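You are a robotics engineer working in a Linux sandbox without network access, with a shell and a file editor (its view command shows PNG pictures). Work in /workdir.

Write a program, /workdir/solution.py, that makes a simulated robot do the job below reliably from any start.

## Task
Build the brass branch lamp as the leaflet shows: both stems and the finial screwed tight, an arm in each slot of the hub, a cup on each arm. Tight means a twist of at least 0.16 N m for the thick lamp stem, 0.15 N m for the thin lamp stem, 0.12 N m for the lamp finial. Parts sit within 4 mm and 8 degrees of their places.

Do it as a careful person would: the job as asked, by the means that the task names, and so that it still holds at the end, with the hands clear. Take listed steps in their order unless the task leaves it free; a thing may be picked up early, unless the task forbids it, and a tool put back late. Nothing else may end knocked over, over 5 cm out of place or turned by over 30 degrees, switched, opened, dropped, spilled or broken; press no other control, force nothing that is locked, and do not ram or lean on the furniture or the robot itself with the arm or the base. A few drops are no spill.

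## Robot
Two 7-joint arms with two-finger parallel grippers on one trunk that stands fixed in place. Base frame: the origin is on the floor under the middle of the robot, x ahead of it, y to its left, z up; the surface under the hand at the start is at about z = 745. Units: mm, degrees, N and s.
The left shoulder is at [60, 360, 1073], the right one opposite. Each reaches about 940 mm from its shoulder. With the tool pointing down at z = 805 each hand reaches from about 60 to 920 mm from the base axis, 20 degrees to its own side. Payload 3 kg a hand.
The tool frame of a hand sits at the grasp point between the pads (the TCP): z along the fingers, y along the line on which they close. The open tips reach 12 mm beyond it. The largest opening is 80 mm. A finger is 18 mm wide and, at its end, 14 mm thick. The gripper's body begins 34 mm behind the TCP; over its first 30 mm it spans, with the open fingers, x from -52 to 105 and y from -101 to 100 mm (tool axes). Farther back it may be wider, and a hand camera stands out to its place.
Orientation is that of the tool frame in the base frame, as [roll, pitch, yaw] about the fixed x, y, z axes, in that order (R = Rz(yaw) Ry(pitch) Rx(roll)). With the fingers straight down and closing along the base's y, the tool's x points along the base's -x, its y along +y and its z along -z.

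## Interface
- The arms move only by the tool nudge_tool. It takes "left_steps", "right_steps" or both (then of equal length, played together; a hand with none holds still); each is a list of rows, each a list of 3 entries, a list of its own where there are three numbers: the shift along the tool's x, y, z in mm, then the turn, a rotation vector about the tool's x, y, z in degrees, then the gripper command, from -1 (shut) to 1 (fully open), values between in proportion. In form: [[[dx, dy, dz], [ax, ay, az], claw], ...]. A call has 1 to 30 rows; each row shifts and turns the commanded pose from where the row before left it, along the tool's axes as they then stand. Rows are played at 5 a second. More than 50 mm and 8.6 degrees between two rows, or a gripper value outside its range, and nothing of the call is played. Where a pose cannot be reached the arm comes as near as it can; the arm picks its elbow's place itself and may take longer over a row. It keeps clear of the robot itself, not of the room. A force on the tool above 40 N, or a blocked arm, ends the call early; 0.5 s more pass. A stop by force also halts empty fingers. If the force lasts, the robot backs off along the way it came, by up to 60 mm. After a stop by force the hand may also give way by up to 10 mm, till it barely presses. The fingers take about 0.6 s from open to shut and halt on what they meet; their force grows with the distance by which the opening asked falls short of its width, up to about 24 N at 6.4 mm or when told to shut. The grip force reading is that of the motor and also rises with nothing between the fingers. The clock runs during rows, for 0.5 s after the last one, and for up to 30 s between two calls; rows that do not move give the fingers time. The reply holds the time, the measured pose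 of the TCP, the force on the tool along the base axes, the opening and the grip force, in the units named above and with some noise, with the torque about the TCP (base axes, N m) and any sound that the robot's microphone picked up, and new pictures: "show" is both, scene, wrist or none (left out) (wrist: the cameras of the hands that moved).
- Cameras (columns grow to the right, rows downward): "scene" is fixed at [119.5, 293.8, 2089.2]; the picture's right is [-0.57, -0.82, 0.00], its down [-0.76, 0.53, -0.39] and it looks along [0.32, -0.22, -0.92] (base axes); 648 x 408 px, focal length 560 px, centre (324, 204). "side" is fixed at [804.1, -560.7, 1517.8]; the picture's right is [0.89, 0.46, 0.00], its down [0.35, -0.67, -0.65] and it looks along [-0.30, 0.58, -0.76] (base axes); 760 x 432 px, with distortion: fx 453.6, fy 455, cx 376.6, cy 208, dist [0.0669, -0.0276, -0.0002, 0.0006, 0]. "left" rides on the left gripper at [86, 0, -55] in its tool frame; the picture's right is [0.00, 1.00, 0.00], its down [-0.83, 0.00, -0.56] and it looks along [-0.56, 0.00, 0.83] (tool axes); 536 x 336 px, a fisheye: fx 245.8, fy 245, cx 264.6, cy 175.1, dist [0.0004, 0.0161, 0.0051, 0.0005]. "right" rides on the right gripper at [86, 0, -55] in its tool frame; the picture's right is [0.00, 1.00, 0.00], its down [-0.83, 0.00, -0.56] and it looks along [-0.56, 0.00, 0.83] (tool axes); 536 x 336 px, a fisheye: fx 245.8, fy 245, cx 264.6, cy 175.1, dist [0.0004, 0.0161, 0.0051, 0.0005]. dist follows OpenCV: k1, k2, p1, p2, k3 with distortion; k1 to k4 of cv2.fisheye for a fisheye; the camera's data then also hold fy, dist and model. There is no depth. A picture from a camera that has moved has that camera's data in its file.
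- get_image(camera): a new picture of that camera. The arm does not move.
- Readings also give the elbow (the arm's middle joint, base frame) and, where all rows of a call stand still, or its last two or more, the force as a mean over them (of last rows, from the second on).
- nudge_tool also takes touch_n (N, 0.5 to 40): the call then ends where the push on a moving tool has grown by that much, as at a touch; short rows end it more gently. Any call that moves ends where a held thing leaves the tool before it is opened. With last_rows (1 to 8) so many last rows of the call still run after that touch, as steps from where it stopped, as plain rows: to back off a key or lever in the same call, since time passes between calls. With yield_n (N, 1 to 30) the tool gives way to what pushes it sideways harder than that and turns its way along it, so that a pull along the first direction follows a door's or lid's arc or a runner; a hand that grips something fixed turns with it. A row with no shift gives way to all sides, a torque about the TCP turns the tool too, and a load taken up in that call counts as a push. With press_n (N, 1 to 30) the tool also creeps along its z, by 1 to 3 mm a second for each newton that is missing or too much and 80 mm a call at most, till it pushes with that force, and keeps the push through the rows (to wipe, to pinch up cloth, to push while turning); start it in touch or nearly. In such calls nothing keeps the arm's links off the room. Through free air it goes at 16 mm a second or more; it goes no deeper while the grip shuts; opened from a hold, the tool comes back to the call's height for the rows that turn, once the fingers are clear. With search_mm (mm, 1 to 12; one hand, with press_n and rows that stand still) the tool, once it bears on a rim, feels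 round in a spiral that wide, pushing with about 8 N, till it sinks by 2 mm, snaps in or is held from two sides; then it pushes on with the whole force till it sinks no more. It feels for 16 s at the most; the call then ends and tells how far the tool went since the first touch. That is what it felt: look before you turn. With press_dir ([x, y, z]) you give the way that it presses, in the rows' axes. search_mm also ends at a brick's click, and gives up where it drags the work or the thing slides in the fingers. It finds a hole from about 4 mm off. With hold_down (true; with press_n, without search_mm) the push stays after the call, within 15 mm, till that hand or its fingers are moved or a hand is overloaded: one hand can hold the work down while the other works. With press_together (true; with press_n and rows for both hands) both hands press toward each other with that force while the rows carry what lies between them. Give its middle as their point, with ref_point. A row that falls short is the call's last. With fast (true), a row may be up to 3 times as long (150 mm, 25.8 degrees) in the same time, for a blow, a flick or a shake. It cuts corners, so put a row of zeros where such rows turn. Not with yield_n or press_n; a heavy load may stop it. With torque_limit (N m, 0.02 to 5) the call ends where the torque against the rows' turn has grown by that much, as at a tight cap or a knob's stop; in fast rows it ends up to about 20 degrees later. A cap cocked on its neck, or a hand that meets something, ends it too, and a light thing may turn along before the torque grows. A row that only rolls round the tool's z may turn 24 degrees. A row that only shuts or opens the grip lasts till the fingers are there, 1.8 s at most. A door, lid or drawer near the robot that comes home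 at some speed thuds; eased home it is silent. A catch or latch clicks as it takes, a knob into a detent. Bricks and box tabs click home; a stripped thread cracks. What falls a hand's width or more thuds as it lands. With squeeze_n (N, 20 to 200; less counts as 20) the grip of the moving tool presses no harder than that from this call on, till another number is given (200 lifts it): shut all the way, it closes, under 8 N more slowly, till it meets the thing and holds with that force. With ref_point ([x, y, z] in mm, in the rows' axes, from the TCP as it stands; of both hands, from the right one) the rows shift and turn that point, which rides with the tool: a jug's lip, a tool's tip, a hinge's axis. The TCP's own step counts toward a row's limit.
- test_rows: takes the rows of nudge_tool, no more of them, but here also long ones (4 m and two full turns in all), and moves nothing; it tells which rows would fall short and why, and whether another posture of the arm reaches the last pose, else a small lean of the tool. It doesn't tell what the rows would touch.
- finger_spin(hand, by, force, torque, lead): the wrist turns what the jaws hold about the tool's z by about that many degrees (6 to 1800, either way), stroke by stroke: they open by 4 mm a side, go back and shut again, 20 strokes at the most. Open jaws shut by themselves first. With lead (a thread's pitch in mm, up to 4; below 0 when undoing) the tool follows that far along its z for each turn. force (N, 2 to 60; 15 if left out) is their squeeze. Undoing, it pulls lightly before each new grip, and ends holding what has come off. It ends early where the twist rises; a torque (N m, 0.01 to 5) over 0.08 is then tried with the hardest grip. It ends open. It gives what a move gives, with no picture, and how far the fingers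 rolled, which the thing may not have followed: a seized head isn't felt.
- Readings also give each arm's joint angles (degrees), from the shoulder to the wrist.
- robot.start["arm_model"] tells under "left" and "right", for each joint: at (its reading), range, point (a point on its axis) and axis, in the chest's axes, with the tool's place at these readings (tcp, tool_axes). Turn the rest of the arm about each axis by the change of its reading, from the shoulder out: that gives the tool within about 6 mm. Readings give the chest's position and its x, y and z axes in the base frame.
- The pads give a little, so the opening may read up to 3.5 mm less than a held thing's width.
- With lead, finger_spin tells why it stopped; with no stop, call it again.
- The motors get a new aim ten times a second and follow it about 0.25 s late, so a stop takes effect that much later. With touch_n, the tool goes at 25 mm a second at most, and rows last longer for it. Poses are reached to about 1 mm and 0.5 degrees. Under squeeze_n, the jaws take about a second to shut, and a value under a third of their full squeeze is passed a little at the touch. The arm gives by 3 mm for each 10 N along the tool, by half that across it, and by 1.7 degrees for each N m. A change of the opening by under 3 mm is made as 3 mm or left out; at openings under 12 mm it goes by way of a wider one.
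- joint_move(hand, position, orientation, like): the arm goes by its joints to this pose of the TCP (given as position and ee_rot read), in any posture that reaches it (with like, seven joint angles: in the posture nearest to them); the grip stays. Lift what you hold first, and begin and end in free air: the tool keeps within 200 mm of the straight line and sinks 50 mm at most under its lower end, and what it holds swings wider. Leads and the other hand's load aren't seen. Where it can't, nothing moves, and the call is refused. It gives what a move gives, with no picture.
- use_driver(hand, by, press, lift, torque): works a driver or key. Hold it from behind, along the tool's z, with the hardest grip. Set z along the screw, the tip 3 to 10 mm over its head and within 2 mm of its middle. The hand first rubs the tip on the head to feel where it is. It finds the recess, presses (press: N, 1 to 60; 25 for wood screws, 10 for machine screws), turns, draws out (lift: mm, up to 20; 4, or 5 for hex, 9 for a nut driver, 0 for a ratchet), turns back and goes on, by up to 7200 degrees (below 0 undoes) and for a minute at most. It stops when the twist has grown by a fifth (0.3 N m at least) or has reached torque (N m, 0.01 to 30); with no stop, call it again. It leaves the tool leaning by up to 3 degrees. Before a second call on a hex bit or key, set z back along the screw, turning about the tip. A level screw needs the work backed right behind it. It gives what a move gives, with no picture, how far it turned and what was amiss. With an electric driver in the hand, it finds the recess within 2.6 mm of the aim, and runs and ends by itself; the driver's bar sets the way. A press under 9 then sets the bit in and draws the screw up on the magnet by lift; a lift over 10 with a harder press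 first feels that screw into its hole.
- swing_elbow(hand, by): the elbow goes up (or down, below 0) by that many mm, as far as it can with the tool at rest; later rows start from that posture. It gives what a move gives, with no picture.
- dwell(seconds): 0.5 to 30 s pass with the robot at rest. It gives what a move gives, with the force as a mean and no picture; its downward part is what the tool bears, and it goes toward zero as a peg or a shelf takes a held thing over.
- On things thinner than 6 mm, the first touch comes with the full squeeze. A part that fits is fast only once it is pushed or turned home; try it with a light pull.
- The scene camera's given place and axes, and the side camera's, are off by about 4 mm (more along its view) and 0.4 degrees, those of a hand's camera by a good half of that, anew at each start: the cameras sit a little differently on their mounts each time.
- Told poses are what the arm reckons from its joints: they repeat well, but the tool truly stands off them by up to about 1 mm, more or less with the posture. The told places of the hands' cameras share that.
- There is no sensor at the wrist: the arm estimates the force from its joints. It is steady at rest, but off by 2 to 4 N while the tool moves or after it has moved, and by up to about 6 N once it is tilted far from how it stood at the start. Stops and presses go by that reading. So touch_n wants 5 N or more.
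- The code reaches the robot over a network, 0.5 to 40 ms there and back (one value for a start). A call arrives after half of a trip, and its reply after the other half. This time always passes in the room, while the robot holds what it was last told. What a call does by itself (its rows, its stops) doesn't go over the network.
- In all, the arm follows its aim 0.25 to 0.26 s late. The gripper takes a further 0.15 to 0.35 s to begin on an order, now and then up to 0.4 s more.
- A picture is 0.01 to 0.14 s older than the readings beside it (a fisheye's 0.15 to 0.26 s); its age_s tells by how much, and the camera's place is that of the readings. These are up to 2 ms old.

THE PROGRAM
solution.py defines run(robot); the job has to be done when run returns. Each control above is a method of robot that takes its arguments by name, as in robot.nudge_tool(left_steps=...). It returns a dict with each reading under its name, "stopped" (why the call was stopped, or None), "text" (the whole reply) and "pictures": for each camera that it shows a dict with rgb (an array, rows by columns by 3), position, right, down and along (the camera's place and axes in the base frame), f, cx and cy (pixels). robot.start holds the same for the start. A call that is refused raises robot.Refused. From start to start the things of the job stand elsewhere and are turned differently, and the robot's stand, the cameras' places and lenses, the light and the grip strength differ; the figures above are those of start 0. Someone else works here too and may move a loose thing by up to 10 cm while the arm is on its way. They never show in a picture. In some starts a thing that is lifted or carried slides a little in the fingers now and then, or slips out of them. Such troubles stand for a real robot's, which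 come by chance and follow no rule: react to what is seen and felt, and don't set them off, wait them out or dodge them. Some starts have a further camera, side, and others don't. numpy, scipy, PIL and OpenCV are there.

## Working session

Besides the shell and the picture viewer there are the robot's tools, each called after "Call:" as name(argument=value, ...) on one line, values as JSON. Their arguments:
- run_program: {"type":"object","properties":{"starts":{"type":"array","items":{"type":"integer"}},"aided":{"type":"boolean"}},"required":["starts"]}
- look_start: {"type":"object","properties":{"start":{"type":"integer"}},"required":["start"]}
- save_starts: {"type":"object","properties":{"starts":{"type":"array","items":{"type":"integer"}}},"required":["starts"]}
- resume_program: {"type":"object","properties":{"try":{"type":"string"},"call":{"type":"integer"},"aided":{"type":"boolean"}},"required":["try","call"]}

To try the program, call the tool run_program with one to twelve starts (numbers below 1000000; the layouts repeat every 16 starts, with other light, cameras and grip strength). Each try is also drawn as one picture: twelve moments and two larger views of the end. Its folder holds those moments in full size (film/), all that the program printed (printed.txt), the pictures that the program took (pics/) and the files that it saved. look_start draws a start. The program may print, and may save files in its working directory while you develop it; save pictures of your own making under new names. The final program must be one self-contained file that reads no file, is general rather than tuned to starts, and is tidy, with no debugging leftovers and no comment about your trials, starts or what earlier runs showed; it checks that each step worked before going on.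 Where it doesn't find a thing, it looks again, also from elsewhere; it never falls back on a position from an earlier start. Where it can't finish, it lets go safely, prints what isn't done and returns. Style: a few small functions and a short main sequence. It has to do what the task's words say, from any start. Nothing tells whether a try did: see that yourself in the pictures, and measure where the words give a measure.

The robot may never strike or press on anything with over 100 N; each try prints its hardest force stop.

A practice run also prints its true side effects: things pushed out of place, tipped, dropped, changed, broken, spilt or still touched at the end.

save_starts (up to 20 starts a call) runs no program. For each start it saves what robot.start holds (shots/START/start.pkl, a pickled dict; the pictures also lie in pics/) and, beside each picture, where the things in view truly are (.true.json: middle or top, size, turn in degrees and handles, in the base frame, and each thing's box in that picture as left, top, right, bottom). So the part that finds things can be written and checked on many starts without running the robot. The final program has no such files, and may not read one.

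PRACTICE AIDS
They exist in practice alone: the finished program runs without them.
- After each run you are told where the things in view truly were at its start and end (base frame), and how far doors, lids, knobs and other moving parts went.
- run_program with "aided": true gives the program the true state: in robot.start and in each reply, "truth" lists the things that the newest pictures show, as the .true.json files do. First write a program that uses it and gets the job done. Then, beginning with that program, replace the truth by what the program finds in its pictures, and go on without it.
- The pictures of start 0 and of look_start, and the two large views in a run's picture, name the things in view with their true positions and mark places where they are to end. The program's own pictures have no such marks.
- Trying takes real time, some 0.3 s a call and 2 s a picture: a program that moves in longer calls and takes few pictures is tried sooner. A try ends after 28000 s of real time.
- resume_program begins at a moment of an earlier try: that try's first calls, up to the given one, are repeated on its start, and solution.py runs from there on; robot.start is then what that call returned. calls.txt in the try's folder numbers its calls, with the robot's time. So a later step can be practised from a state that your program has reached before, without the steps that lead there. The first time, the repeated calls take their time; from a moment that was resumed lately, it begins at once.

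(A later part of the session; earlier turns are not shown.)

```bash
cd /workdir && cat src/a_geom.py src/b_shapes.py src/c_vision.py
```

```text
"""Builds the brass branch lamp in the leaflet's order.

Poses are 4 x 4 matrices in the base frame; lengths are in mm and angles in degrees.
"""
import time
import warnings
from collections import namedtuple
from functools import cache
from itertools import product

import cv2
import numpy as np
from scipy.sparse.csgraph import dijkstra
from scipy.spatial import ConvexHull, cKDTree
from scipy.spatial.distance import cdist
from scipy.spatial.transform import Rotation

X, Y, Z = np.eye(3)
TABLE, BOARD = 745, 753   # heights of the table and of the green board on it


class Trouble(Exception):
    """A step has not worked."""


# ---------------------------------------------------------------- poses

def pose(rotation=np.eye(3), position=(0, 0, 0)):
    rotation, position = np.asarray(rotation, float), np.asarray(position, float)
    out = np.zeros(np.broadcast_shapes(rotation.shape[:-2], position.shape[:-1]) + (4, 4))
    out[..., :3, :3], out[..., :3, 3], out[..., 3, 3] = rotation, position, 1
    return out


def shift(x=0, y=0, z=0):
    return pose(position=np.stack(np.broadcast_arrays(x, y, z), -1))


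def turn(axis, angle=1):
    vector = np.multiply.outer(angle, axis)
    matrices = Rotation.from_rotvec(vector.reshape(-1, 3), degrees=True).as_matrix()
    return pose(matrices.reshape(vector.shape + (3,)))


def inverse(frame):
    return np.linalg.inv(frame)


def apply(frame, points):
    """One point, or rows of points, carried by a pose or by each of many poses."""
    moved = np.asarray(points) @ np.swapaxes(frame[..., :3, :3], -1, -2)
    return moved + (frame[..., :3, 3] if np.ndim(points) == 1 else frame[..., None, :3, 3])


def rotation_vector(frame):
    return Rotation.from_matrix(frame[..., :3, :3]).as_rotvec(degrees=True)


def norm(vectors):
    return np.linalg.norm(vectors, axis=-1)


def gap(a, b):
    """The distance and the angle between two poses."""
    return norm(a[..., :3, 3] - b[..., :3, 3]), norm(rotation_vector(inverse(a) @ b))


def between(a, b, share):
    """The poses at these shares of the straight way from a to b."""
    path = a @ turn(rotation_vector(inverse(a) @ b), share)
    path[..., :3, 3] += np.multiply.outer(share, (b - a)[:3, 3])
    return path


def line(a, b, step=25):
    """Poses from a, left out, straight to b."""
    count = int(np.ceil(max(*np.divide(gap(a, b), (step, 8)), 1)))
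    return between(a, b, np.arange(1, count + 1) / count)


def yaws(step):
    return turn(Z, np.arange(0, 360, step))


DOWN = turn(Y, 180)


# ---------------------------------------------------------------- shapes

def box(xs, ys, zs):
    return np.array([(x, y, z) for x in xs for y in ys for z in zs], float)


def lathe(profile, sides=24):
    """The convex pieces of a turned part, from its radii and heights."""
    run = np.diff(profile, axis=0)
    hollows = 1 + np.flatnonzero(run[:-1, 0] * run[1:, 1] < run[:-1, 1] * run[1:, 0])
    ends, ring = [0, *hollows, len(run)], apply(yaws(360 / sides), X)
    return [np.vstack([r * ring + z * Z for r, z in profile[a:b + 1]]) for a, b in zip(ends, ends[1:])]


def plates(*outlines):
    return [np.array([(x, y, z) for x, z in corners for y in (-2.1, 2.1)]) for corners in outlines]


def skin(pieces, step):
    """Points on the surface of convex pieces, about a step apart."""
    random, points = np.random.default_rng(0), list(pieces)
    for piece in pieces:
        faces = piece[ConvexHull(piece).simplices]
        areas = norm(np.cross(faces[:, 1] - faces[:, 0], faces[:, 2] - faces[:, 0]))
        chosen = random.choice(len(faces), int(3 * areas.sum() / step ** 2), p=areas / areas.sum())
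        points.append((random.dirichlet([0.6] * 3, len(chosen))[:, None] @ faces[chosen])[:, 0])
    points = np.vstack(points)
    return points[np.unique(np.floor(points / step), axis=0, return_index=True)[1]]


class Outline:
    """Convex pieces, as a camera sees them: brass, or dark on brass."""

    def __init__(self, pieces, dark=False):
        self.pieces, self.dark, self.corners = pieces, dark, np.vstack(pieces)
        ends = np.cumsum([len(piece) for piece in pieces])
        self.spans = list(zip([0, *ends], ends))
        self.middle = (self.corners.min(0) + self.corners.max(0)) / 2
        self.outlines = [self]


class Shape(Outline):
    """A kind of part.

    rests:   its attitudes when it lies about; core is a point well inside it
    grasps:  poses of the tool on it and the widths there; seating counts the first ones, which may seat it
    step:    the turn about its axis after which it looks the same
    seat:    how far above its carrier it sits; entry is how far its tip goes into or over the carrier
    thread:  how far it is then screwed down; twist is the torque that it needs, in N m
    """

    def __init__(self, name, pieces, core, rests, grasps, seating=1, step=30, seat=0, entry=0, tip=(0, 0, 0),
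                 thread=0, twist=0):
        super().__init__(pieces)
        self.name, self.core, self.rests, self.step = name, np.array(core, float), rests, step
        self.seat, self.entry, self.tip, self.thread, self.twist = seat, entry, np.array(tip), thread, twist
        self.cloud, self.turns = skin(pieces, 3.5), yaws(step)
        self.grasps, self.widths = (np.array(column) for column in zip(*grasps))
        self.seating = np.arange(len(grasps)) < seating


def leaning(*angles):
    return list(turn(Y, np.array(angles)))


def across(height, width, *leans):
    """Grasps across a turned part: from its top (a lean of 0), its side or its bottom."""
    return [(shift(z=height) @ lean @ DOWN, width) for lean in leaning(*leans)]


def by_faces(x, z, *leans, sides=(0, 180)):
    """Grasps on the two faces of an arm, with the camera toward its tab (side 0) or toward its pin."""
    return [(shift(x, 0, z) @ lean @ turn(Z, side) @ DOWN, 4.2) for lean in leaning(*leans) for side in sides]


def by_edges(x, z, slope, width, *leans):
    """Grasps on two edges of an arm, from either face."""
    return [(shift(x, 0, z) @ turn(Y, slope) @ turn(X, face) @ shift(z=6) @ lean @ turn(Z, side) @ DOWN, width)
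            for lean in leaning(*leans) for face in (90, -90) for side in (0, 180)]


FOOT = Shape("foot", lathe([(65.5, 0), (66.1, 5), (61, 8), (40, 14), (15, 26), (18, 28), (18, 32), (4.5, 32), (4.5, 41)], 48),
             (0, 0, 5), leaning(0), across(38, 36, 0))
THICK = Shape("thick stem", lathe([(17.9, 0), (17.9, 10.6), (9.6, 15.7), (16.1, 23), (16.1, 42.9), (9.1, 51), (16.9, 56.2),
                                   (16.9, 60.2), (3.9, 60.2), (3.9, 89.7)]),
              (0, 0, 30), leaning(0, 90), across(61, 33.8, 0) + across(31, 32.2, -90, -72, 118),
              seat=32, entry=9, thread=5, twist=0.16)
HUB = Shape("hub", lathe([(29.8, 0), (29.8, 20), (28.1, 21.7)], 40),
            (0, 0, 11), leaning(0, 180, 90), [(turn(Z, yaw) @ shift(z=16) @ DOWN, 60) for yaw in (0, 36)]
            + across(6, 60, 180) + across(11, 60, -90, 90), seating=2, step=72, seat=60, entry=30)
THIN = Shape("thin stem", lathe([(11.9, 0), (11.9, 10.5), (7.2, 16.5), (12.2, 23.7), (12.2, 43.5), (6.1, 52.1), (11, 59.3),
                                 (11, 62.5), (3, 62.5), (3, 94.2)]),
             (0, 0, 33), leaning(0, 90), across(66, 22, 0) + across(33, 24.5, -90, -72, 118),
             seat=22, entry=8, thread=6, twist=0.15)
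DISH = Shape("dish", lathe([(20.6, 0), (30.7, 7.5), (37, 13.8)], 10) + lathe([(9, 0), (9, 24)]),
             (0, 0, 10), leaning(0, 180, 162), across(25, 18, 0) + across(7, 70, 180, 162),
             step=36, seat=62, entry=32)
FINIAL = Shape("finial", lathe([(8.8, 0), (8.8, 10.6), (6.2, 13.3), (12.2, 18.4), (12.2, 30), (3.9, 41.2), (1.2, 47.8)]),
               (0, 0, 24), leaning(0, 92), across(29, 24.5, 0) + across(3, 17.6, -90, -75, 118),
               seat=24, entry=8, thread=6, twist=0.12)
CUP = Shape("cup", lathe([(12, 0), (12, 1.6), (6.5, 4), (6.5, 8)]) + lathe([(6.7, 8), (13.5, 12.1), (19.1, 18.9), (22, 26.6)], 10),
            (0, 0, 20), leaning(0, 180, 66), across(26, 42, 0) + across(1, 24, 180, -66, -90, 90),
            step=36, seat=12, entry=10.5)

PIN = shift(x=32)   # where an arm carries its cup
ARM_SEATING = [grasp for x, z, lean in [(13, 1, 20), (11, 1, 24), (10, 1, 28), (8, 2, 33), (6, 3, 40)]
               for grasp in by_faces(x, z, lean, sides=[180])]
ARM = Shape("arm", plates([(-43, -3.9), (-43, -19.3), (-41.4, -22.5), (-34.4, -22.5), (-32.8, -19.3), (-32.8, -3.9)],
                          [(-43, -3.9), (-43, 10.4), (-28.2, 15.5), (-13.3, 10), (-23.9, -3.9)],
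                          [(-23.9, -3.9), (-13.3, 10), (4.8, 4.6), (5.5, -12.8), (-10.8, -9.5)],
                          [(4.8, 4.6), (17.7, 5.5), (21.8, -8.9), (5.5, -12.8)],
                          [(17.7, 5.5), (24.7, 9.5), (37.3, 9.5), (36, 2.2), (21.8, -8.9)])
            + [apply(PIN, piece) for piece in lathe([(7.7, 9.5), (7.7, 12), (3, 12), (3, 20.2), (1.5, 22.4)], 16)],
            (-3, 0, -3), leaning(2, 14) + list(turn(Y, -4) @ turn(X, np.array([90, -90]))),
            ARM_SEATING + by_faces(8, 0, 0, 12) + by_faces(-24, 9, -45, sides=[0]) + by_faces(-36, 3, -100)
            + by_faces(-28, 15, -14) + by_faces(-10, 6, -14)
            + by_edges(-37.9, -21, 90, 9.5, 0, 12, -25) + by_edges(-3, -2, 14, 17.5, 0, -20, 20) + by_edges(12, -3, -9, 16.5, 0)
            + by_edges(-24, 5, 12, 19, 0) + by_edges(32, 22, 90, 6, 0),
            seating=len(ARM_SEATING), step=360, entry=19.3, tip=(-38, 0, -22.5))

SLOTS = Outline(list(apply(yaws(72), box((15.2, 24.8), (-2.05, 2.05), [22]))), dark=True)
HUB.outlines.append(SLOTS)
IN_SLOTS = yaws(72) @ shift(58, 0, 25.2)   # the poses of the arms on the hub
RACK = shift(np.arange(-120, 101, 55), 235, 0)   # the blocks that hold arms, from the board's middle
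IN_RACK = RACK @ turn(Z, -90) @ shift(38, 0, 22.7) @ turn(Y, 2)
COLUMN = [THICK, HUB, THIN, DISH, FINIAL]
KIT = {FOOT: 1, DISH: 1, HUB: 1, THICK: 1, CUP: 5, THIN: 1, ARM: 5, FINIAL: 1}


# ---------------------------------------------------------------- pictures

MOUNT = pose(np.transpose([[0, 1, 0], [-0.829, 0, -0.559], [-0.559, 0, 0.829]]), [86, 0, -55])
BRASS_COLOUR = np.array([0.76, 0.6, 0.25])
BRASS, DARK = 3, 4   # a view's layers after red, green and blue
FAR = 2000

# A fitted pose, the share of the outline that matches, and by how many the matching points outnumber the others.
Fit = namedtuple("Fit", "pose support merit")


def distance_to(boxes, eye, rays):
    """How far the rays of an eye go till they meet one of the boxes."""
    rays, distance = np.float32(np.moveaxis(rays @ eye[:3, :3].T, -1, 0)), FAR
    for limits in np.float32(boxes - eye[:3, 3:]):
        ends = limits.T[..., None, None] / rays
        near, far = ends.min(0).max(0), ends.max(0).min(0)
        distance = np.minimum(distance, np.where((0 < near) & (near < far), near, FAR))
    return np.float32(distance)


class View:
    """One picture of a hand's camera; solids are the poses and boxes of the hands, which hide what lies behind them."""

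    def __init__(self, picture, hand, solids=()):
        self.hand = hand
        self.told = pose(np.transpose([picture[k] for k in ("right", "down", "along")]), picture["position"])
        self.focal = np.array([picture["f"], picture["fy"]])
        self.centre = np.array([picture["cx"], picture["cy"]])
        self.bend = np.r_[picture["dist"][3::-1], 1]
        rgb = cv2.GaussianBlur(picture["rgb"].astype(np.float32), (0, 0), 0.5)
        red, green, blue = cv2.split(rgb + 3)
        brass = 0.5 + (np.minimum(0.58 * green, 0.8 * green - 0.21 * red) - blue) / green / 0.2
        glare = np.min([(green - 215) / 25, (green - blue - 12) / 12, (15 - np.abs(green - red)) / 8 + 1], 0)
        dark = 2 - 3 * red / cv2.morphologyEx(red, cv2.MORPH_CLOSE, np.ones((21, 21)))
        self.layers = np.dstack([rgb, np.clip(np.maximum(brass, glare), 0, 1), np.clip(dark, 0, 1)])
        spots = (np.dstack(np.indices(green.shape)[::-1]) - self.centre) / self.focal
        self.depth = np.float32(FAR * (norm(spots) < 1.12))
        self.depth[[0, 1, -2, -1]] = self.depth[:, [0, 1, -2, -1]] = 0
        angles = norm(spots[::2, ::2])[..., None] + 1e-6
        bent = angles / np.polyval(self.bend, np.minimum(angles, 1.1) ** 2)
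        rays = np.dstack([spots[::2, ::2] / angles * np.sin(bent), np.cos(bent)])
        for place, boxes in solids:
            self.depth = np.minimum(self.depth, cv2.resize(distance_to(boxes, inverse(place) @ self.frame, rays),
                                                           green.shape[::-1], interpolation=cv2.INTER_NEAREST))
        self.open = self.depth == FAR

    @property
    def frame(self):
        return self.told @ self.hand.camera_error

    def project(self, points):
        frame = self.frame
        local = (points - frame[:3, 3]) @ frame[:3, :3]
        off = np.hypot(local[..., 0], local[..., 1]) + 1e-9
        angle = np.arctan2(off, local[..., 2])
        scale = angle * np.polyval(self.bend, np.minimum(angle, 1.4) ** 2) / off
        return self.centre + self.focal * local[..., :2] * scale[..., None]


def sample(layers, pixels):
    return cv2.remap(np.ascontiguousarray(layers), pixels.astype(np.float32), None, cv2.INTER_LINEAR)


def rim(view, shape, place):
    """Points on the outline of a shape, in its own frame, and their outward normals in the picture."""
    pixels = view.project(apply(place, shape.corners)).astype(np.float32)
    hulls = [first + cv2.convexHull(pixels[first:last], returnPoints=False)[:, 0] for first, last in shape.spans]
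    tail, head = np.concatenate(hulls), np.concatenate([np.roll(hull, -1) for hull in hulls])
    run = pixels[head] - pixels[tail]
    length = norm(run) + 1e-9
    normals = run[:, ::-1] * [1, -1] / length[:, None]
    ends = np.cumsum(length)
    marks = np.arange(0, ends[-1], max(2, ends[-1] / 900))
    edge = np.searchsorted(ends, marks)
    share = ((ends[edge] - marks) / length[edge])[:, None]
    spots = pixels[head[edge]] - share * run[edge]
    beyond = (spots + 0.2 * normals[edge]) @ normals.T - (pixels[tail] * normals).sum(1)
    starts = np.cumsum([0] + [len(hull) for hull in hulls[:-1]])
    points = share * shape.corners[tail[edge]] + (1 - share) * shape.corners[head[edge]]
    keep = np.maximum.reduceat(beyond, starts, axis=1).min(1) > 0
    keep &= norm(apply(place, points) - view.frame[:3, 3]) < sample(view.depth, np.rint(spots)[None])[0]
    return points[keep], normals[edge[keep]]


def find_edges(view, pixels, normals, reach, dark):
    """How far along each normal the shape ends, whether that edge is plain, and whether brass hides it."""
    offsets = np.arange(-reach - 2, reach + 2.1, 0.5)
    spots = pixels[:, None] + offsets[:, None] * normals[:, None]
    profile = sample(view.layers, spots)
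    change = profile[:, 5:-3, :3] - profile[:, 3:-5, :3]
    gleam = 0 if dark else change @ BRASS_COLOUR
    change = np.sqrt(np.maximum((change ** 2).sum(2) - 0.9 * gleam ** 2, 0))
    inside = profile[..., DARK if dark else BRASS]
    step = np.maximum(inside[:, :-8], inside[:, 2:-6]) - np.minimum(inside[:, 8:], inside[:, 6:-2])
    score = change / (change.max(1, keepdims=True) + 1e-6) * np.clip(2 * step - 0.4, 0, 1)
    score /= 1 + (offsets[4:-4] / (1.5 * reach)) ** 2
    best = np.clip(score.argmax(1), 1, score.shape[1] - 2)
    before, peak, after = (score[np.arange(len(best)), best + i] for i in (-1, 0, 1))
    fine = np.clip((after - before) / (2 * (2 * peak - before - after) + 1e-6), -1, 1)
    middle = len(offsets) // 2
    hidden = (profile[:, middle - 3:middle + 5, BRASS].min(1) > 0.5) & (not dark)
    return offsets[4 + best] + 0.5 * fine, peak > 0.3, hidden


def measure(view, shape, place, reach):
    """Weighted errors along an outline, their slopes and points, and how many points match and how many should."""
    local, normals = rim(view, shape, place)
    if not len(local) or shape.dark and apply(inverse(place), view.frame[:3, 3])[2] < 50:
        return np.zeros(0), np.zeros((0, 3)), np.zeros((0, 3)), 0, 0
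    points = apply(place, local)
    pixels = view.project(points + np.vstack([np.zeros(3), 0.1 * np.eye(3)])[:, None])
    error, plain, hidden = find_edges(view, pixels[0], normals, reach, shape.dark)
    weight = plain / np.sqrt(1 + (error / (0.22 * reach)) ** 2) / (0.4 + 0.2 * reach)
    weight *= np.clip(2.4 - 2 * np.abs(error) / reach, 0, 1)
    slopes = ((pixels[1:] - pixels[0]) * normals).sum(2).T / 0.1
    good = plain & (np.abs(error) < 1.3)
    measure.last = pixels[0], normals, error, weight   #DEV
    return weight * error, weight[:, None] * slopes, points, good.sum(), (good | ~hidden).sum()


def change_slopes(slopes, points, frame):
    """The slopes for shifts along and turns about a frame's axes."""
    turns = np.radians(np.cross(points - frame[:3, 3], slopes))
    return np.hstack([slopes @ frame[:3, :3], turns @ frame[:3, :3]])


def changed(change):
    return shift(*change[:3]) @ turn(change[3:])


def fit(shape, guess, views, doubt, pivot=None, start=np.zeros(6), reaches=(8, 6, 5, 4, 3, 3)):
    """Fits a shape to the views; doubt is the uncertainty of the guess along and about the axes of the pivot."""
    pivot = pose(position=apply(guess, shape.middle)) if pivot is None else pivot
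    prior, change = np.diag(np.array([*doubt, 0.3]) ** -2), start   # the last unknown is by how much the shape looks too fat
    for reach in reaches:
        place = pivot @ changed(change) @ inverse(pivot) @ guess
        errors, slopes, points, good, seen = zip(*[measure(view, outline, place, reach)
                                                   for view in views for outline in shape.outlines])
        slopes = np.vstack(slopes)
        slopes = np.c_[change_slopes(slopes, np.vstack(points), pivot @ shift(*change[:3])), norm(slopes)]
        change = change + np.linalg.solve(slopes.T @ slopes + prior, slopes.T @ np.concatenate(errors) - prior[:, :6] @ change)[:6]
    return Fit(pivot @ changed(change) @ inverse(pivot) @ guess, sum(good) / (sum(seen) + 12), 2 * sum(good) - sum(seen))


def locate(shape, guess, views, doubt, pivot=None):
    """Like fit, but where the outline matches badly it also starts from poses round the guess."""
    best = fit(shape, guess, views, doubt, pivot)
    for start in np.random.default_rng(0).uniform(-2.5, 2.5, (24, 6)) * doubt:
        if best.support > 0.72:
            break
        other = fit(shape, guess, views, doubt, pivot, start)
        best = other if other.merit > best.merit + 5 else best
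    return best
```

```bash
cd /workdir && cat src/d_search.py src/e_kin.py src/f_body.py src/g_hand.py
```

```text
# ---------------------------------------------------------------- finding the parts

class Brass:
    """How surely each small cell over the board is brass, from what several views show along it."""

    CELL = np.array([2.0, 2.0, 4.0])

    def __init__(self, views, board):
        self.origin = np.r_[board - [300, 600], TABLE - 4]
        size = (300, 600, 29)
        axes = [self.origin[i] + 2 * (np.arange(0, size[i], 4) + 1.5) for i in (0, 1)]
        coarse = np.stack(np.meshgrid(self.origin[2] + 4 * np.arange(size[2]), *axes, indexing="ij"), -1)
        total, count = np.zeros((2, size[2], size[0], size[1]), np.float32)
        for view in views:
            brass = cv2.dilate(view.layers[..., BRASS], np.ones((2, 2))) * view.open
            layers = np.dstack([brass, view.open]).astype(np.float32)
            for level, pixels in enumerate(view.project(coarse[..., [1, 2, 0]]).astype(np.float32)):
                seen = sample(layers, cv2.resize(pixels, None, fx=4, fy=4))
                total[level] += seen[..., 0]
                count[level] += seen[..., 1]
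        self.cells = np.ascontiguousarray(np.moveaxis((total / np.maximum(count, 2)) ** 2, 0, 2))
        self.free = np.zeros(size[:2], bool)
        self.free[45:240, 45:-45] = True

    def index(self, offsets):
        return np.rint(offsets / self.CELL).astype(int) @ (np.array(self.cells.strides) // 4)

    def columns(self, points):
        return tuple(np.rint((points[:, :2] - self.origin[:2]) / 2).astype(int).T)

    def claim(self, shape, place):
        for x, y in zip(*self.columns(apply(place, shape.cloud))):
            self.free[max(x - 1, 0):x + 2, max(y - 1, 0):y + 2] = False

    def match(self, shape, attitude, floor):
        """Scores and poses of a part that rests in this way, one for each place where it might."""
        core = apply(attitude, shape.core)
        points = apply(attitude, shape.cloud) - core
        around = np.vstack(apply(yaws(45), 5 * X)[:, None] + points)
        around = around[cKDTree(points[:, :2]).query(around[:, :2])[0] > 4.3]
        turns = turn(Z, np.arange(0, shape.step if abs(attitude[2, 2]) > 0.9999 else 360, 8))
        inner, outer = (self.index(apply(turns, np.random.default_rng(0).choice(p, 70))) for p in (points, around))
        height = floor - points[:, 2].min()
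        cells = np.argwhere((self.cells[:, :, round((height - self.origin[2]) / 4)] > 0.4) & self.free)
        spots = np.c_[cells * 2 + self.origin[:2], np.full(len(cells), height)]
        flat, anchors = self.cells.ravel(), self.index(spots - self.origin)[:, None]
        spot, yaw = np.nonzero(flat[anchors[..., None] + inner[:, :12]].mean(2) > 0.45)
        scores = flat[anchors[spot] + inner[yaw]].mean(1) - flat[anchors[spot] + outer[yaw]].mean(1)
        keep = scores > 0.25
        return scores[keep], pose(position=spots[spot[keep]]) @ turns[yaw[keep]] @ shift(*-core) @ attitude


FLAT, ASKEW = [6, 6, 0.3, 0.3, 0.3, 15], [6, 6, 4, 7, 7, 15]


def fit_resting(shape, guess, views):
    """Fits a part that rests flat, or else one that leans on something."""
    best = fit(shape, guess, views, FLAT)
    if 0.3 < best.support < 0.85:
        askew = fit(shape, best.pose, views, ASKEW)
        best = max(best, askew._replace(merit=0.85 * askew.merit), key=lambda result: result.merit)
    return best


def search(brass, views, shape, wanted, floors, likely=np.zeros((0, 4, 4))):
    """Finds up to so many parts of a shape, trying the likely poses first; returns their poses."""
    matches = [brass.match(shape, attitude, floor) for attitude in shape.rests for floor in floors]
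    scores, poses = (np.concatenate(column) for column in zip((np.full(len(likely), 9), likely), *matches))
    favour = np.where(poses[:, 2, 2] > 0.999, 1.1, 1)
    scores, middles, found = scores * favour, apply(poses, shape.middle), []
    for _ in range(wanted + len(likely) + 4):
        scores *= brass.free[brass.columns(apply(poses, shape.core))]
        if len(found) == wanted or not scores.any():
            break
        near = np.flatnonzero((norm(middles - middles[scores.argmax()]) < 16) & (scores > 0.65 * scores.max()))
        top = scores.max()   #DEV
        fits = []
        while len(fits) < 8 and scores[near].any():
            best = near[scores[near].argmax()]
            result = fit_resting(shape, poses[best], views)
            fits.append(result._replace(merit=result.merit * favour[best]))
            distance, angle = gap(poses[near], poses[best])
            scores[near[(distance < 12) & (angle < 10)]] = 0
        best = max(fits, key=lambda result: result.merit)
        search.log.append((shape, best.pose, [round(float(f[1]), 2) for f in fits], top))  #DEV
        if best.support > 0.6:
            found.append(best.pose)
            brass.claim(shape, best.pose)
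    return found
search.log = []  #DEV


def find_board(views):
    """The middle of the green board."""
    xs, ys = np.arange(200, 1100, 2.0), np.arange(-700, 800, 2.0)
    grid = np.stack(np.broadcast_arrays(xs[:, None], ys, BOARD), -1)
    votes = np.zeros(grid.shape[:2], np.float32)
    for view in views:
        red, green, blue = cv2.split(view.layers[..., :3])
        votes += sample(np.float32(np.where((green > 1.25 * red + 3) & (green > 1.1 * blue), 1, -1) * view.open), view.project(grid))
    cover = cv2.blur(np.clip(votes, -1, 1), (401, 161), borderType=cv2.BORDER_CONSTANT)
    row, column = np.unravel_index(cover.argmax(), cover.shape)
    return np.array([xs[row], ys[column]])


def landmarks(brass):
    """Rough poses of the round parts that stand upright on the board."""
    found = []
    for shape in (FOOT, DISH, HUB, THICK, CUP):
        scores, poses = brass.match(shape, np.eye(4), BOARD)
        for _ in range(KIT[shape]):
            if scores.max(initial=0) > 0.5:
                found.append((shape, poses[scores.argmax()]))
                brass.claim(*found[-1])
                scores *= norm(poses[:, :2, 3] - found[-1][1][:2, 3]) > 35
    return found


def calibrate(views, parts):
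    """Finds how the cameras sit on their mounts, along with the poses of parts that stand on the board."""
    hands = list(dict.fromkeys(view.hand for view in views))
    prior = np.diag(np.array([3, 3, 4, 0.4, 0.4, 0.4] * len(hands) + [9, 9, 0.1, 0.1, 0.1, 20] * len(parts)) ** -2.0)
    change = np.zeros((len(hands) + len(parts), 6))
    for reach in (14, 12, 10, 8, 6, 4, 3, 3):
        normal, pull = prior.copy(), -prior @ change.ravel()
        for number, (shape, place) in enumerate(parts, len(hands)):
            place = shift(*change[number, :3]) @ place @ turn(change[number, 3:])
            for view in views:
                errors, slopes, points, good, seen = measure(view, shape, place, reach)
                if reach < 5 and good < 0.5 * seen:
                    continue
                rows = np.zeros((len(errors),) + change.shape)
                rows[:, number] = change_slopes(slopes, points, pose(position=place[:3, 3]))
                rows[:, hands.index(view.hand)] = -change_slopes(slopes, points, view.frame)
                rows = rows.reshape(len(errors), change.size)
                normal += rows.T @ rows
                pull += rows.T @ errors
        change += np.linalg.solve(normal, pull).reshape(-1, 6)
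        for hand, error in zip(hands, change):
            hand.camera_error = changed(error)
    return change  #DEV


# ---------------------------------------------------------------- arms

class Chain:
    """The kinematics of one arm."""

    def __init__(self, start, name):
        model = start["arm_model"][name]
        chest = pose(np.transpose(start["chest axes"]), start["chest position"])
        axes = np.array(model["axis"]) @ chest[:3, :3].T
        self.axes = axes / norm(axes)[:, None]
        self.points = apply(chest, model["point"])
        self.cross = np.cross(np.eye(3), self.axes[:, None])
        self.at = np.array(model["at"])
        self.tool = chest @ pose(Rotation.from_matrix(np.transpose(model["tool_axes"])).as_matrix(), model["tcp"])
        self.spin = np.sign(self.axes[6] @ self.tool[:3, 2])   # the last joint's way for a clockwise roll
        self.low, self.high = np.transpose(model["range"]) + [[6], [-6]]
        self.low[[3, 5]] = 36, 4   # short of a stretched elbow and a straight wrist

    def forward(self, joints):
        """The tool's poses, and the points and axes of the joints, for rows of joint angles."""
        angle = np.radians(joints - self.at)[..., None, None]
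        turns = np.eye(3) + np.sin(angle) * self.cross + (1 - np.cos(angle)) * (self.cross @ self.cross)
        moves = pose(turns, self.points - (turns @ self.points[..., None])[..., 0])
        for i in range(1, 7):
            moves[:, i] = moves[:, i - 1] @ moves[:, i]
        points = apply(moves, self.points[:, None])[:, :, 0]
        return moves[:, 6] @ self.tool, points, (moves[..., :3, :3] @ self.axes[..., None])[..., 0]

    def solve(self, goals, seeds, rounds=8):
        """Joint angles near the seeds for the tool's poses, and how awkward they are: endlessly if out of reach."""
        joints, free = np.array(np.broadcast_to(seeds, (len(goals), 7)), float), [0, 1, 3, 4, 5]
        for _ in range(rounds):
            tool, points, axes = self.forward(joints)
            error = np.hstack([(goals - tool)[:, :3, 3] / 300, (goals - tool)[:, :3, 2]])
            slope = np.dstack([np.cross(axes, tool[:, None, :3, 3] - points) / 300, np.cross(axes, tool[:, None, :3, 2])])
            slope = slope[:, free]
            step = np.linalg.solve(slope @ np.swapaxes(slope, 1, 2) + 2e-3 * np.eye(5), slope @ error[..., None])[..., 0]
            step = np.degrees(step) / np.maximum(1, np.abs(step).max(1, keepdims=True) / 0.7)
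            joints[:, free] = np.clip(joints[:, free] + step, self.low[free], self.high[free])
        roll, middle = inverse(tool) @ goals, (self.low[6] + self.high[6]) / 2
        joints[:, 6] += self.spin * np.degrees(np.arctan2(roll[:, 1, 0], roll[:, 0, 0]))
        joints[:, 6] = middle + (joints[:, 6] - middle + 180) % 360 - 180
        spare = np.minimum(joints - self.low, self.high - joints)
        awkward = (np.clip(2 - spare / 12, 0, None) ** 2).sum(1) + np.abs(joints[:, 2]) / 60
        return joints, np.where((norm(error) < 0.004) & (spare[:, 6] > 0), awkward, np.inf)

    def reach(self, goals):
        """Like solve, with the elbow upright or, where that is awkward, swung to either side."""
        joints, awkward = self.solve(goals, [0, 20, 0, 110, 0, 60, 0], 11)
        for swing in (-30, 30):
            bad = np.flatnonzero(awkward > 0.6)
            other, cost = self.solve(goals[bad], [-swing / 2, 20, swing, 110, 0, 60, 0], 11)
            better = cost < awkward[bad]
            joints[bad[better]], awkward[bad[better]] = other[better], cost[better]
        return joints, awkward

    def links(self, joints):
        """For each row of joint angles, the balls that cover the arm down to its wrist."""
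        tool, points, axes = self.forward(joints)
        shoulder, elbow, wrist = points[:, 0], points[:, 3], points[:, 5]
        balls = [(shoulder + share * (points[:, 2] - shoulder), 80) for share in (0.3, 0.55, 0.8)]
        balls += [(elbow + side * axes[:, 3], 72) for side in (-50, 50)]
        backward, rightward = (axes[:, i] * np.sign(self.axes[i] @ way) for i, way in ((4, -X), (5, -Y)))
        balls += [(wrist + back * backward + side * rightward, 64)   # the forearm bends to the right of the wrist
                  for back, side in ((340, 0), (280, 0), (220, 0), (170, 40), (115, 62), (60, 75), (0, 80), (0, 40), (0, -10))]
        balls += [(apply(tool, -back * Z), 60) for back in (250, 195)]
        return np.stack([as_balls(*ball) for ball in balls], 1)


# ---------------------------------------------------------------- the room that a hand takes

BODY = np.array([[(-30, 30), (-102, 102), (-150, -34)],     # palm
                 [(-52, 0), (-18, 18), (-85, -45)],         # plug
                 [(65, 105), (-22, 22), (-78, -34)],        # camera
                 [(0, 85), (-12, 12), (-105, -60)],         # its bracket
                 [(-45, 45), (-45, 45), (-262, -90)]])      # wrist
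FINGER = np.array([[(-9, 9), (0, 16), (-7, 12)], [(-10, 10), (6, 23), (-16, -7)], [(-10, 10), (6, 27), (-34, -16)]])
BODY_SKIN, FINGER_SKIN = skin([box(*b) for b in BODY], 13), skin([box(*b) for b in FINGER], 3.5)
BODY_CORNERS, FINGER_CORNERS = (np.vstack([box(*b) for b in boxes]) for boxes in (BODY, FINGER))
PLAY = 7   # how far each finger opens beyond what it is to take


def as_balls(points, radius=0):
    return np.concatenate([points, np.full(points.shape[:-1] + (1,), radius)], -1)


def finger_points(width, points=FINGER_SKIN):
    one = points + width / 2 * Y
    return np.vstack([one, one * [1, -1, 1]])


def hand_boxes(width):
    """The boxes that hide things from a camera, a little larger than the hand."""
    one = FINGER + width / 2 * Y[:, None]
    return np.sort(np.vstack([BODY, one, one * [[1], [-1], [1]]])) + (-1.5, 1.5)


def hand_balls(tool, *widths):
    """Balls that cover a hand with its fingers at these openings."""
    fingers = np.vstack([finger_points(width) for width in widths])
    return np.vstack([as_balls(apply(tool, BODY_SKIN)), as_balls(apply(tool, fingers))])


def hand_room(tools, widths, balls, play=PLAY):
    """How near a hand at each of these poses comes to the balls, with its fingers shut to a width or opened."""
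    local = inverse(tools)[:, :3].astype(np.float32) @ np.c_[balls[:, :3], np.ones(len(balls))].T.astype(np.float32)
    x, y, z = local[:, 0], np.abs(local[:, 1]), local[:, 2]
    beside = y - np.float32(np.reshape(widths, (-1, 1)) / 2)
    beside -= np.clip(beside - 10, 0, play)
    room = np.full(x.shape, 99 + balls[:, 3], np.float32)
    for boxes, offsets in ((BODY, (x, y, z)), (FINGER, (x, beside, z))):
        for limits in boxes.tolist():
            outside = [np.maximum(low - along, along - high) for along, (low, high) in zip(offsets, limits)]
            np.minimum(room, np.maximum(np.maximum(*outside[:2]), outside[2]), out=room)
    return (room - np.float32(balls[:, 3])).min(1, initial=99)


def ball_room(rows, balls):
    """How near each row of balls comes to the other balls."""
    gaps = (cdist(rows.reshape(-1, 4)[:, :3], balls[:, :3]) - balls[:, 3]).min(1, initial=999)
    return (gaps.reshape(rows.shape[:2]) - rows[..., 3]).min(1)


# ---------------------------------------------------------------- parts and hands

class Part:
    """A part, at an offset from what carries it: another part, a hand or nothing."""

    def __init__(self, shape, offset, carrier=None):
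        self.shape, self.offset, self.carrier = shape, offset, carrier

    @property
    def pose(self):
        return self.carrier.pose @ self.offset if self.carrier else self.offset

    def put(self, place, carrier=None):
        self.offset, self.carrier = inverse(carrier.pose) @ place if carrier else place, carrier

    @property
    def cloud(self):
        return apply(self.pose, self.shape.cloud)


class Hand:
    """One arm with its gripper and its camera."""

    def __init__(self, robot, name):
        self.robot, self.name, self.chain = robot, name, Chain(robot.start, name)
        self.camera_error, self.opening = np.eye(4), 80
        self.part = self.hold = None   # what it holds, and by which of that shape's grasps
        self.read(robot.start)
        self.aim = self.pose

    def read(self, reply):
        position, angles, self.joints, self.width, self.force, self.torque = (
            np.array(reply[f"{self.name}_{key}"])
            for key in ("position", "ee_rot", "joint angles", "grip_width", "force", "wrist_torque"))
        self.pose = pose(Rotation.from_euler("xyz", angles, degrees=True).as_matrix(), position)
        log_reply(self, reply)   #DEV
        return reply

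    def play(self, path=(), still=0, **options):
        """Leads the tool through poses; tells whether nothing stopped it."""
        poses = np.array([self.aim, *path])
        steps = [*(inverse(poses[:-1]) @ poses[1:]), *[np.eye(4)] * still]
        rows = [[step[:3, 3].round(4).tolist(), rotation_vector(step).round(4).tolist(), float(self.opening / 40 - 1)]
                for step in steps]
        for first in range(0, len(rows), 30):
            reply = self.robot.nudge_tool(**{self.name + "_steps": rows[first:first + 30]}, show="none", **options)
            if self.read(reply)["stopped"]:
                break
        free = not reply["stopped"] and gap(self.pose, poses[-1])[0] < 8
        self.aim = poses[-1] if free else self.pose
        return free

    def move(self, goal, step=25):
        if not self.play(line(self.aim, goal, step)):
            raise Trouble(f"the {self.name} hand was stopped on its way")

    def feel(self, goal, step=5, force=6):
        """Goes straight to a pose till something is in the way; returns how far short of it the tool stays."""
        for _ in range(5):
            before = gap(self.pose, goal)[0]
            if self.play(line(self.aim, goal, step), touch_n=force) or not 2.5 < gap(self.pose, goal)[0] < before - 1.5:
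                break
        return gap(self.pose, goal)[0]

    def swing(self, goal, joints):
        """Goes to a pose by the joints; where the tool lies flat the arm's own planner is not trusted with the way."""
        angles = np.linspace(self.joints, joints, 2 + int(np.abs(joints - self.joints).sum() / 8))
        tools = np.array([*self.chain.forward(angles[:-1])[0], goal])
        last = np.flatnonzero(tools[:, 2, 2] < -0.6).max(initial=0)
        done = last if last and self.jump(tools[last], angles[last]) else 0
        if done < len(tools) - 1:
            self.play(tools[done + 1:], fast=True)
            if gap(self.pose, goal)[0] < 8 and np.abs(joints - self.joints).max() > 12:
                self.jump(goal, joints)
        if gap(self.pose, goal)[0] > 8:
            raise Trouble(f"the {self.name} arm was stopped on its way")

    def jump(self, goal, joints):
        """One move by the joints; tells whether the robot took it on."""
        angles = Rotation.from_matrix(goal[:3, :3]).as_euler("xyz", degrees=True)
        try:
            reply = self.read(self.robot.joint_move(hand=self.name, position=goal[:3, 3].tolist(),
                                                    orientation=angles.tolist(), like=joints.tolist()))
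        except self.robot.Refused:
            log("REFUSED", joints)  #DEV
            return False
        if np.abs(joints - self.joints).max() > 8: log("POSTURE", joints)  #DEV
        self.aim = self.pose
        if reply["stopped"]:
            raise Trouble(f"the {self.name} arm has met something")
        return True

    def grip(self, opening):
        self.opening = min(opening, 80)
        if not self.play(still=1):
            self.play(still=1)

    def look(self):
        time.sleep(0.3)   # a picture is that old
        picture = self.robot.get_image(camera=self.name)["pictures"][self.name]
        log_picture(self, picture)   #DEV
        return View(picture, self, [(hand.pose, hand_boxes(hand.width)) for hand in (self, self.other)])

    @property
    def empty(self):
        return not self.part or self.width < 0.4 * self.part.shape.widths[self.hold]

    @property
    def grasp(self):
        """The tool's pose on the part that it holds."""
        return inverse(self.part.offset)

    def balls(self, joints=None):
        """The whole arm as an obstacle: as it stands, or at these joint angles."""
        tool = self.pose if joints is None else self.chain.forward(joints[None])[0][0]
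        links = self.chain.links((self.joints if joints is None else joints)[None])[0]
        pillar = as_balls(self.chain.points[0] - np.outer((0, 90, 180, 270), Z), 105)
        return np.vstack([hand_balls(tool, self.width)[::3], links[:-2], pillar])

    @property
    def parked(self):
        """Its joint angles when it is out of the way."""
        return np.array([-8, -20, 0, 140, 0, 60, np.clip(self.joints[6], -185, 95)])

    def effort(self, joints):
        """The cost of going to each row of joint angles, and of getting away again."""
        return np.abs(joints - self.joints).max(1) / 100 + norm((joints - self.parked)[:, :6]) / 60
```

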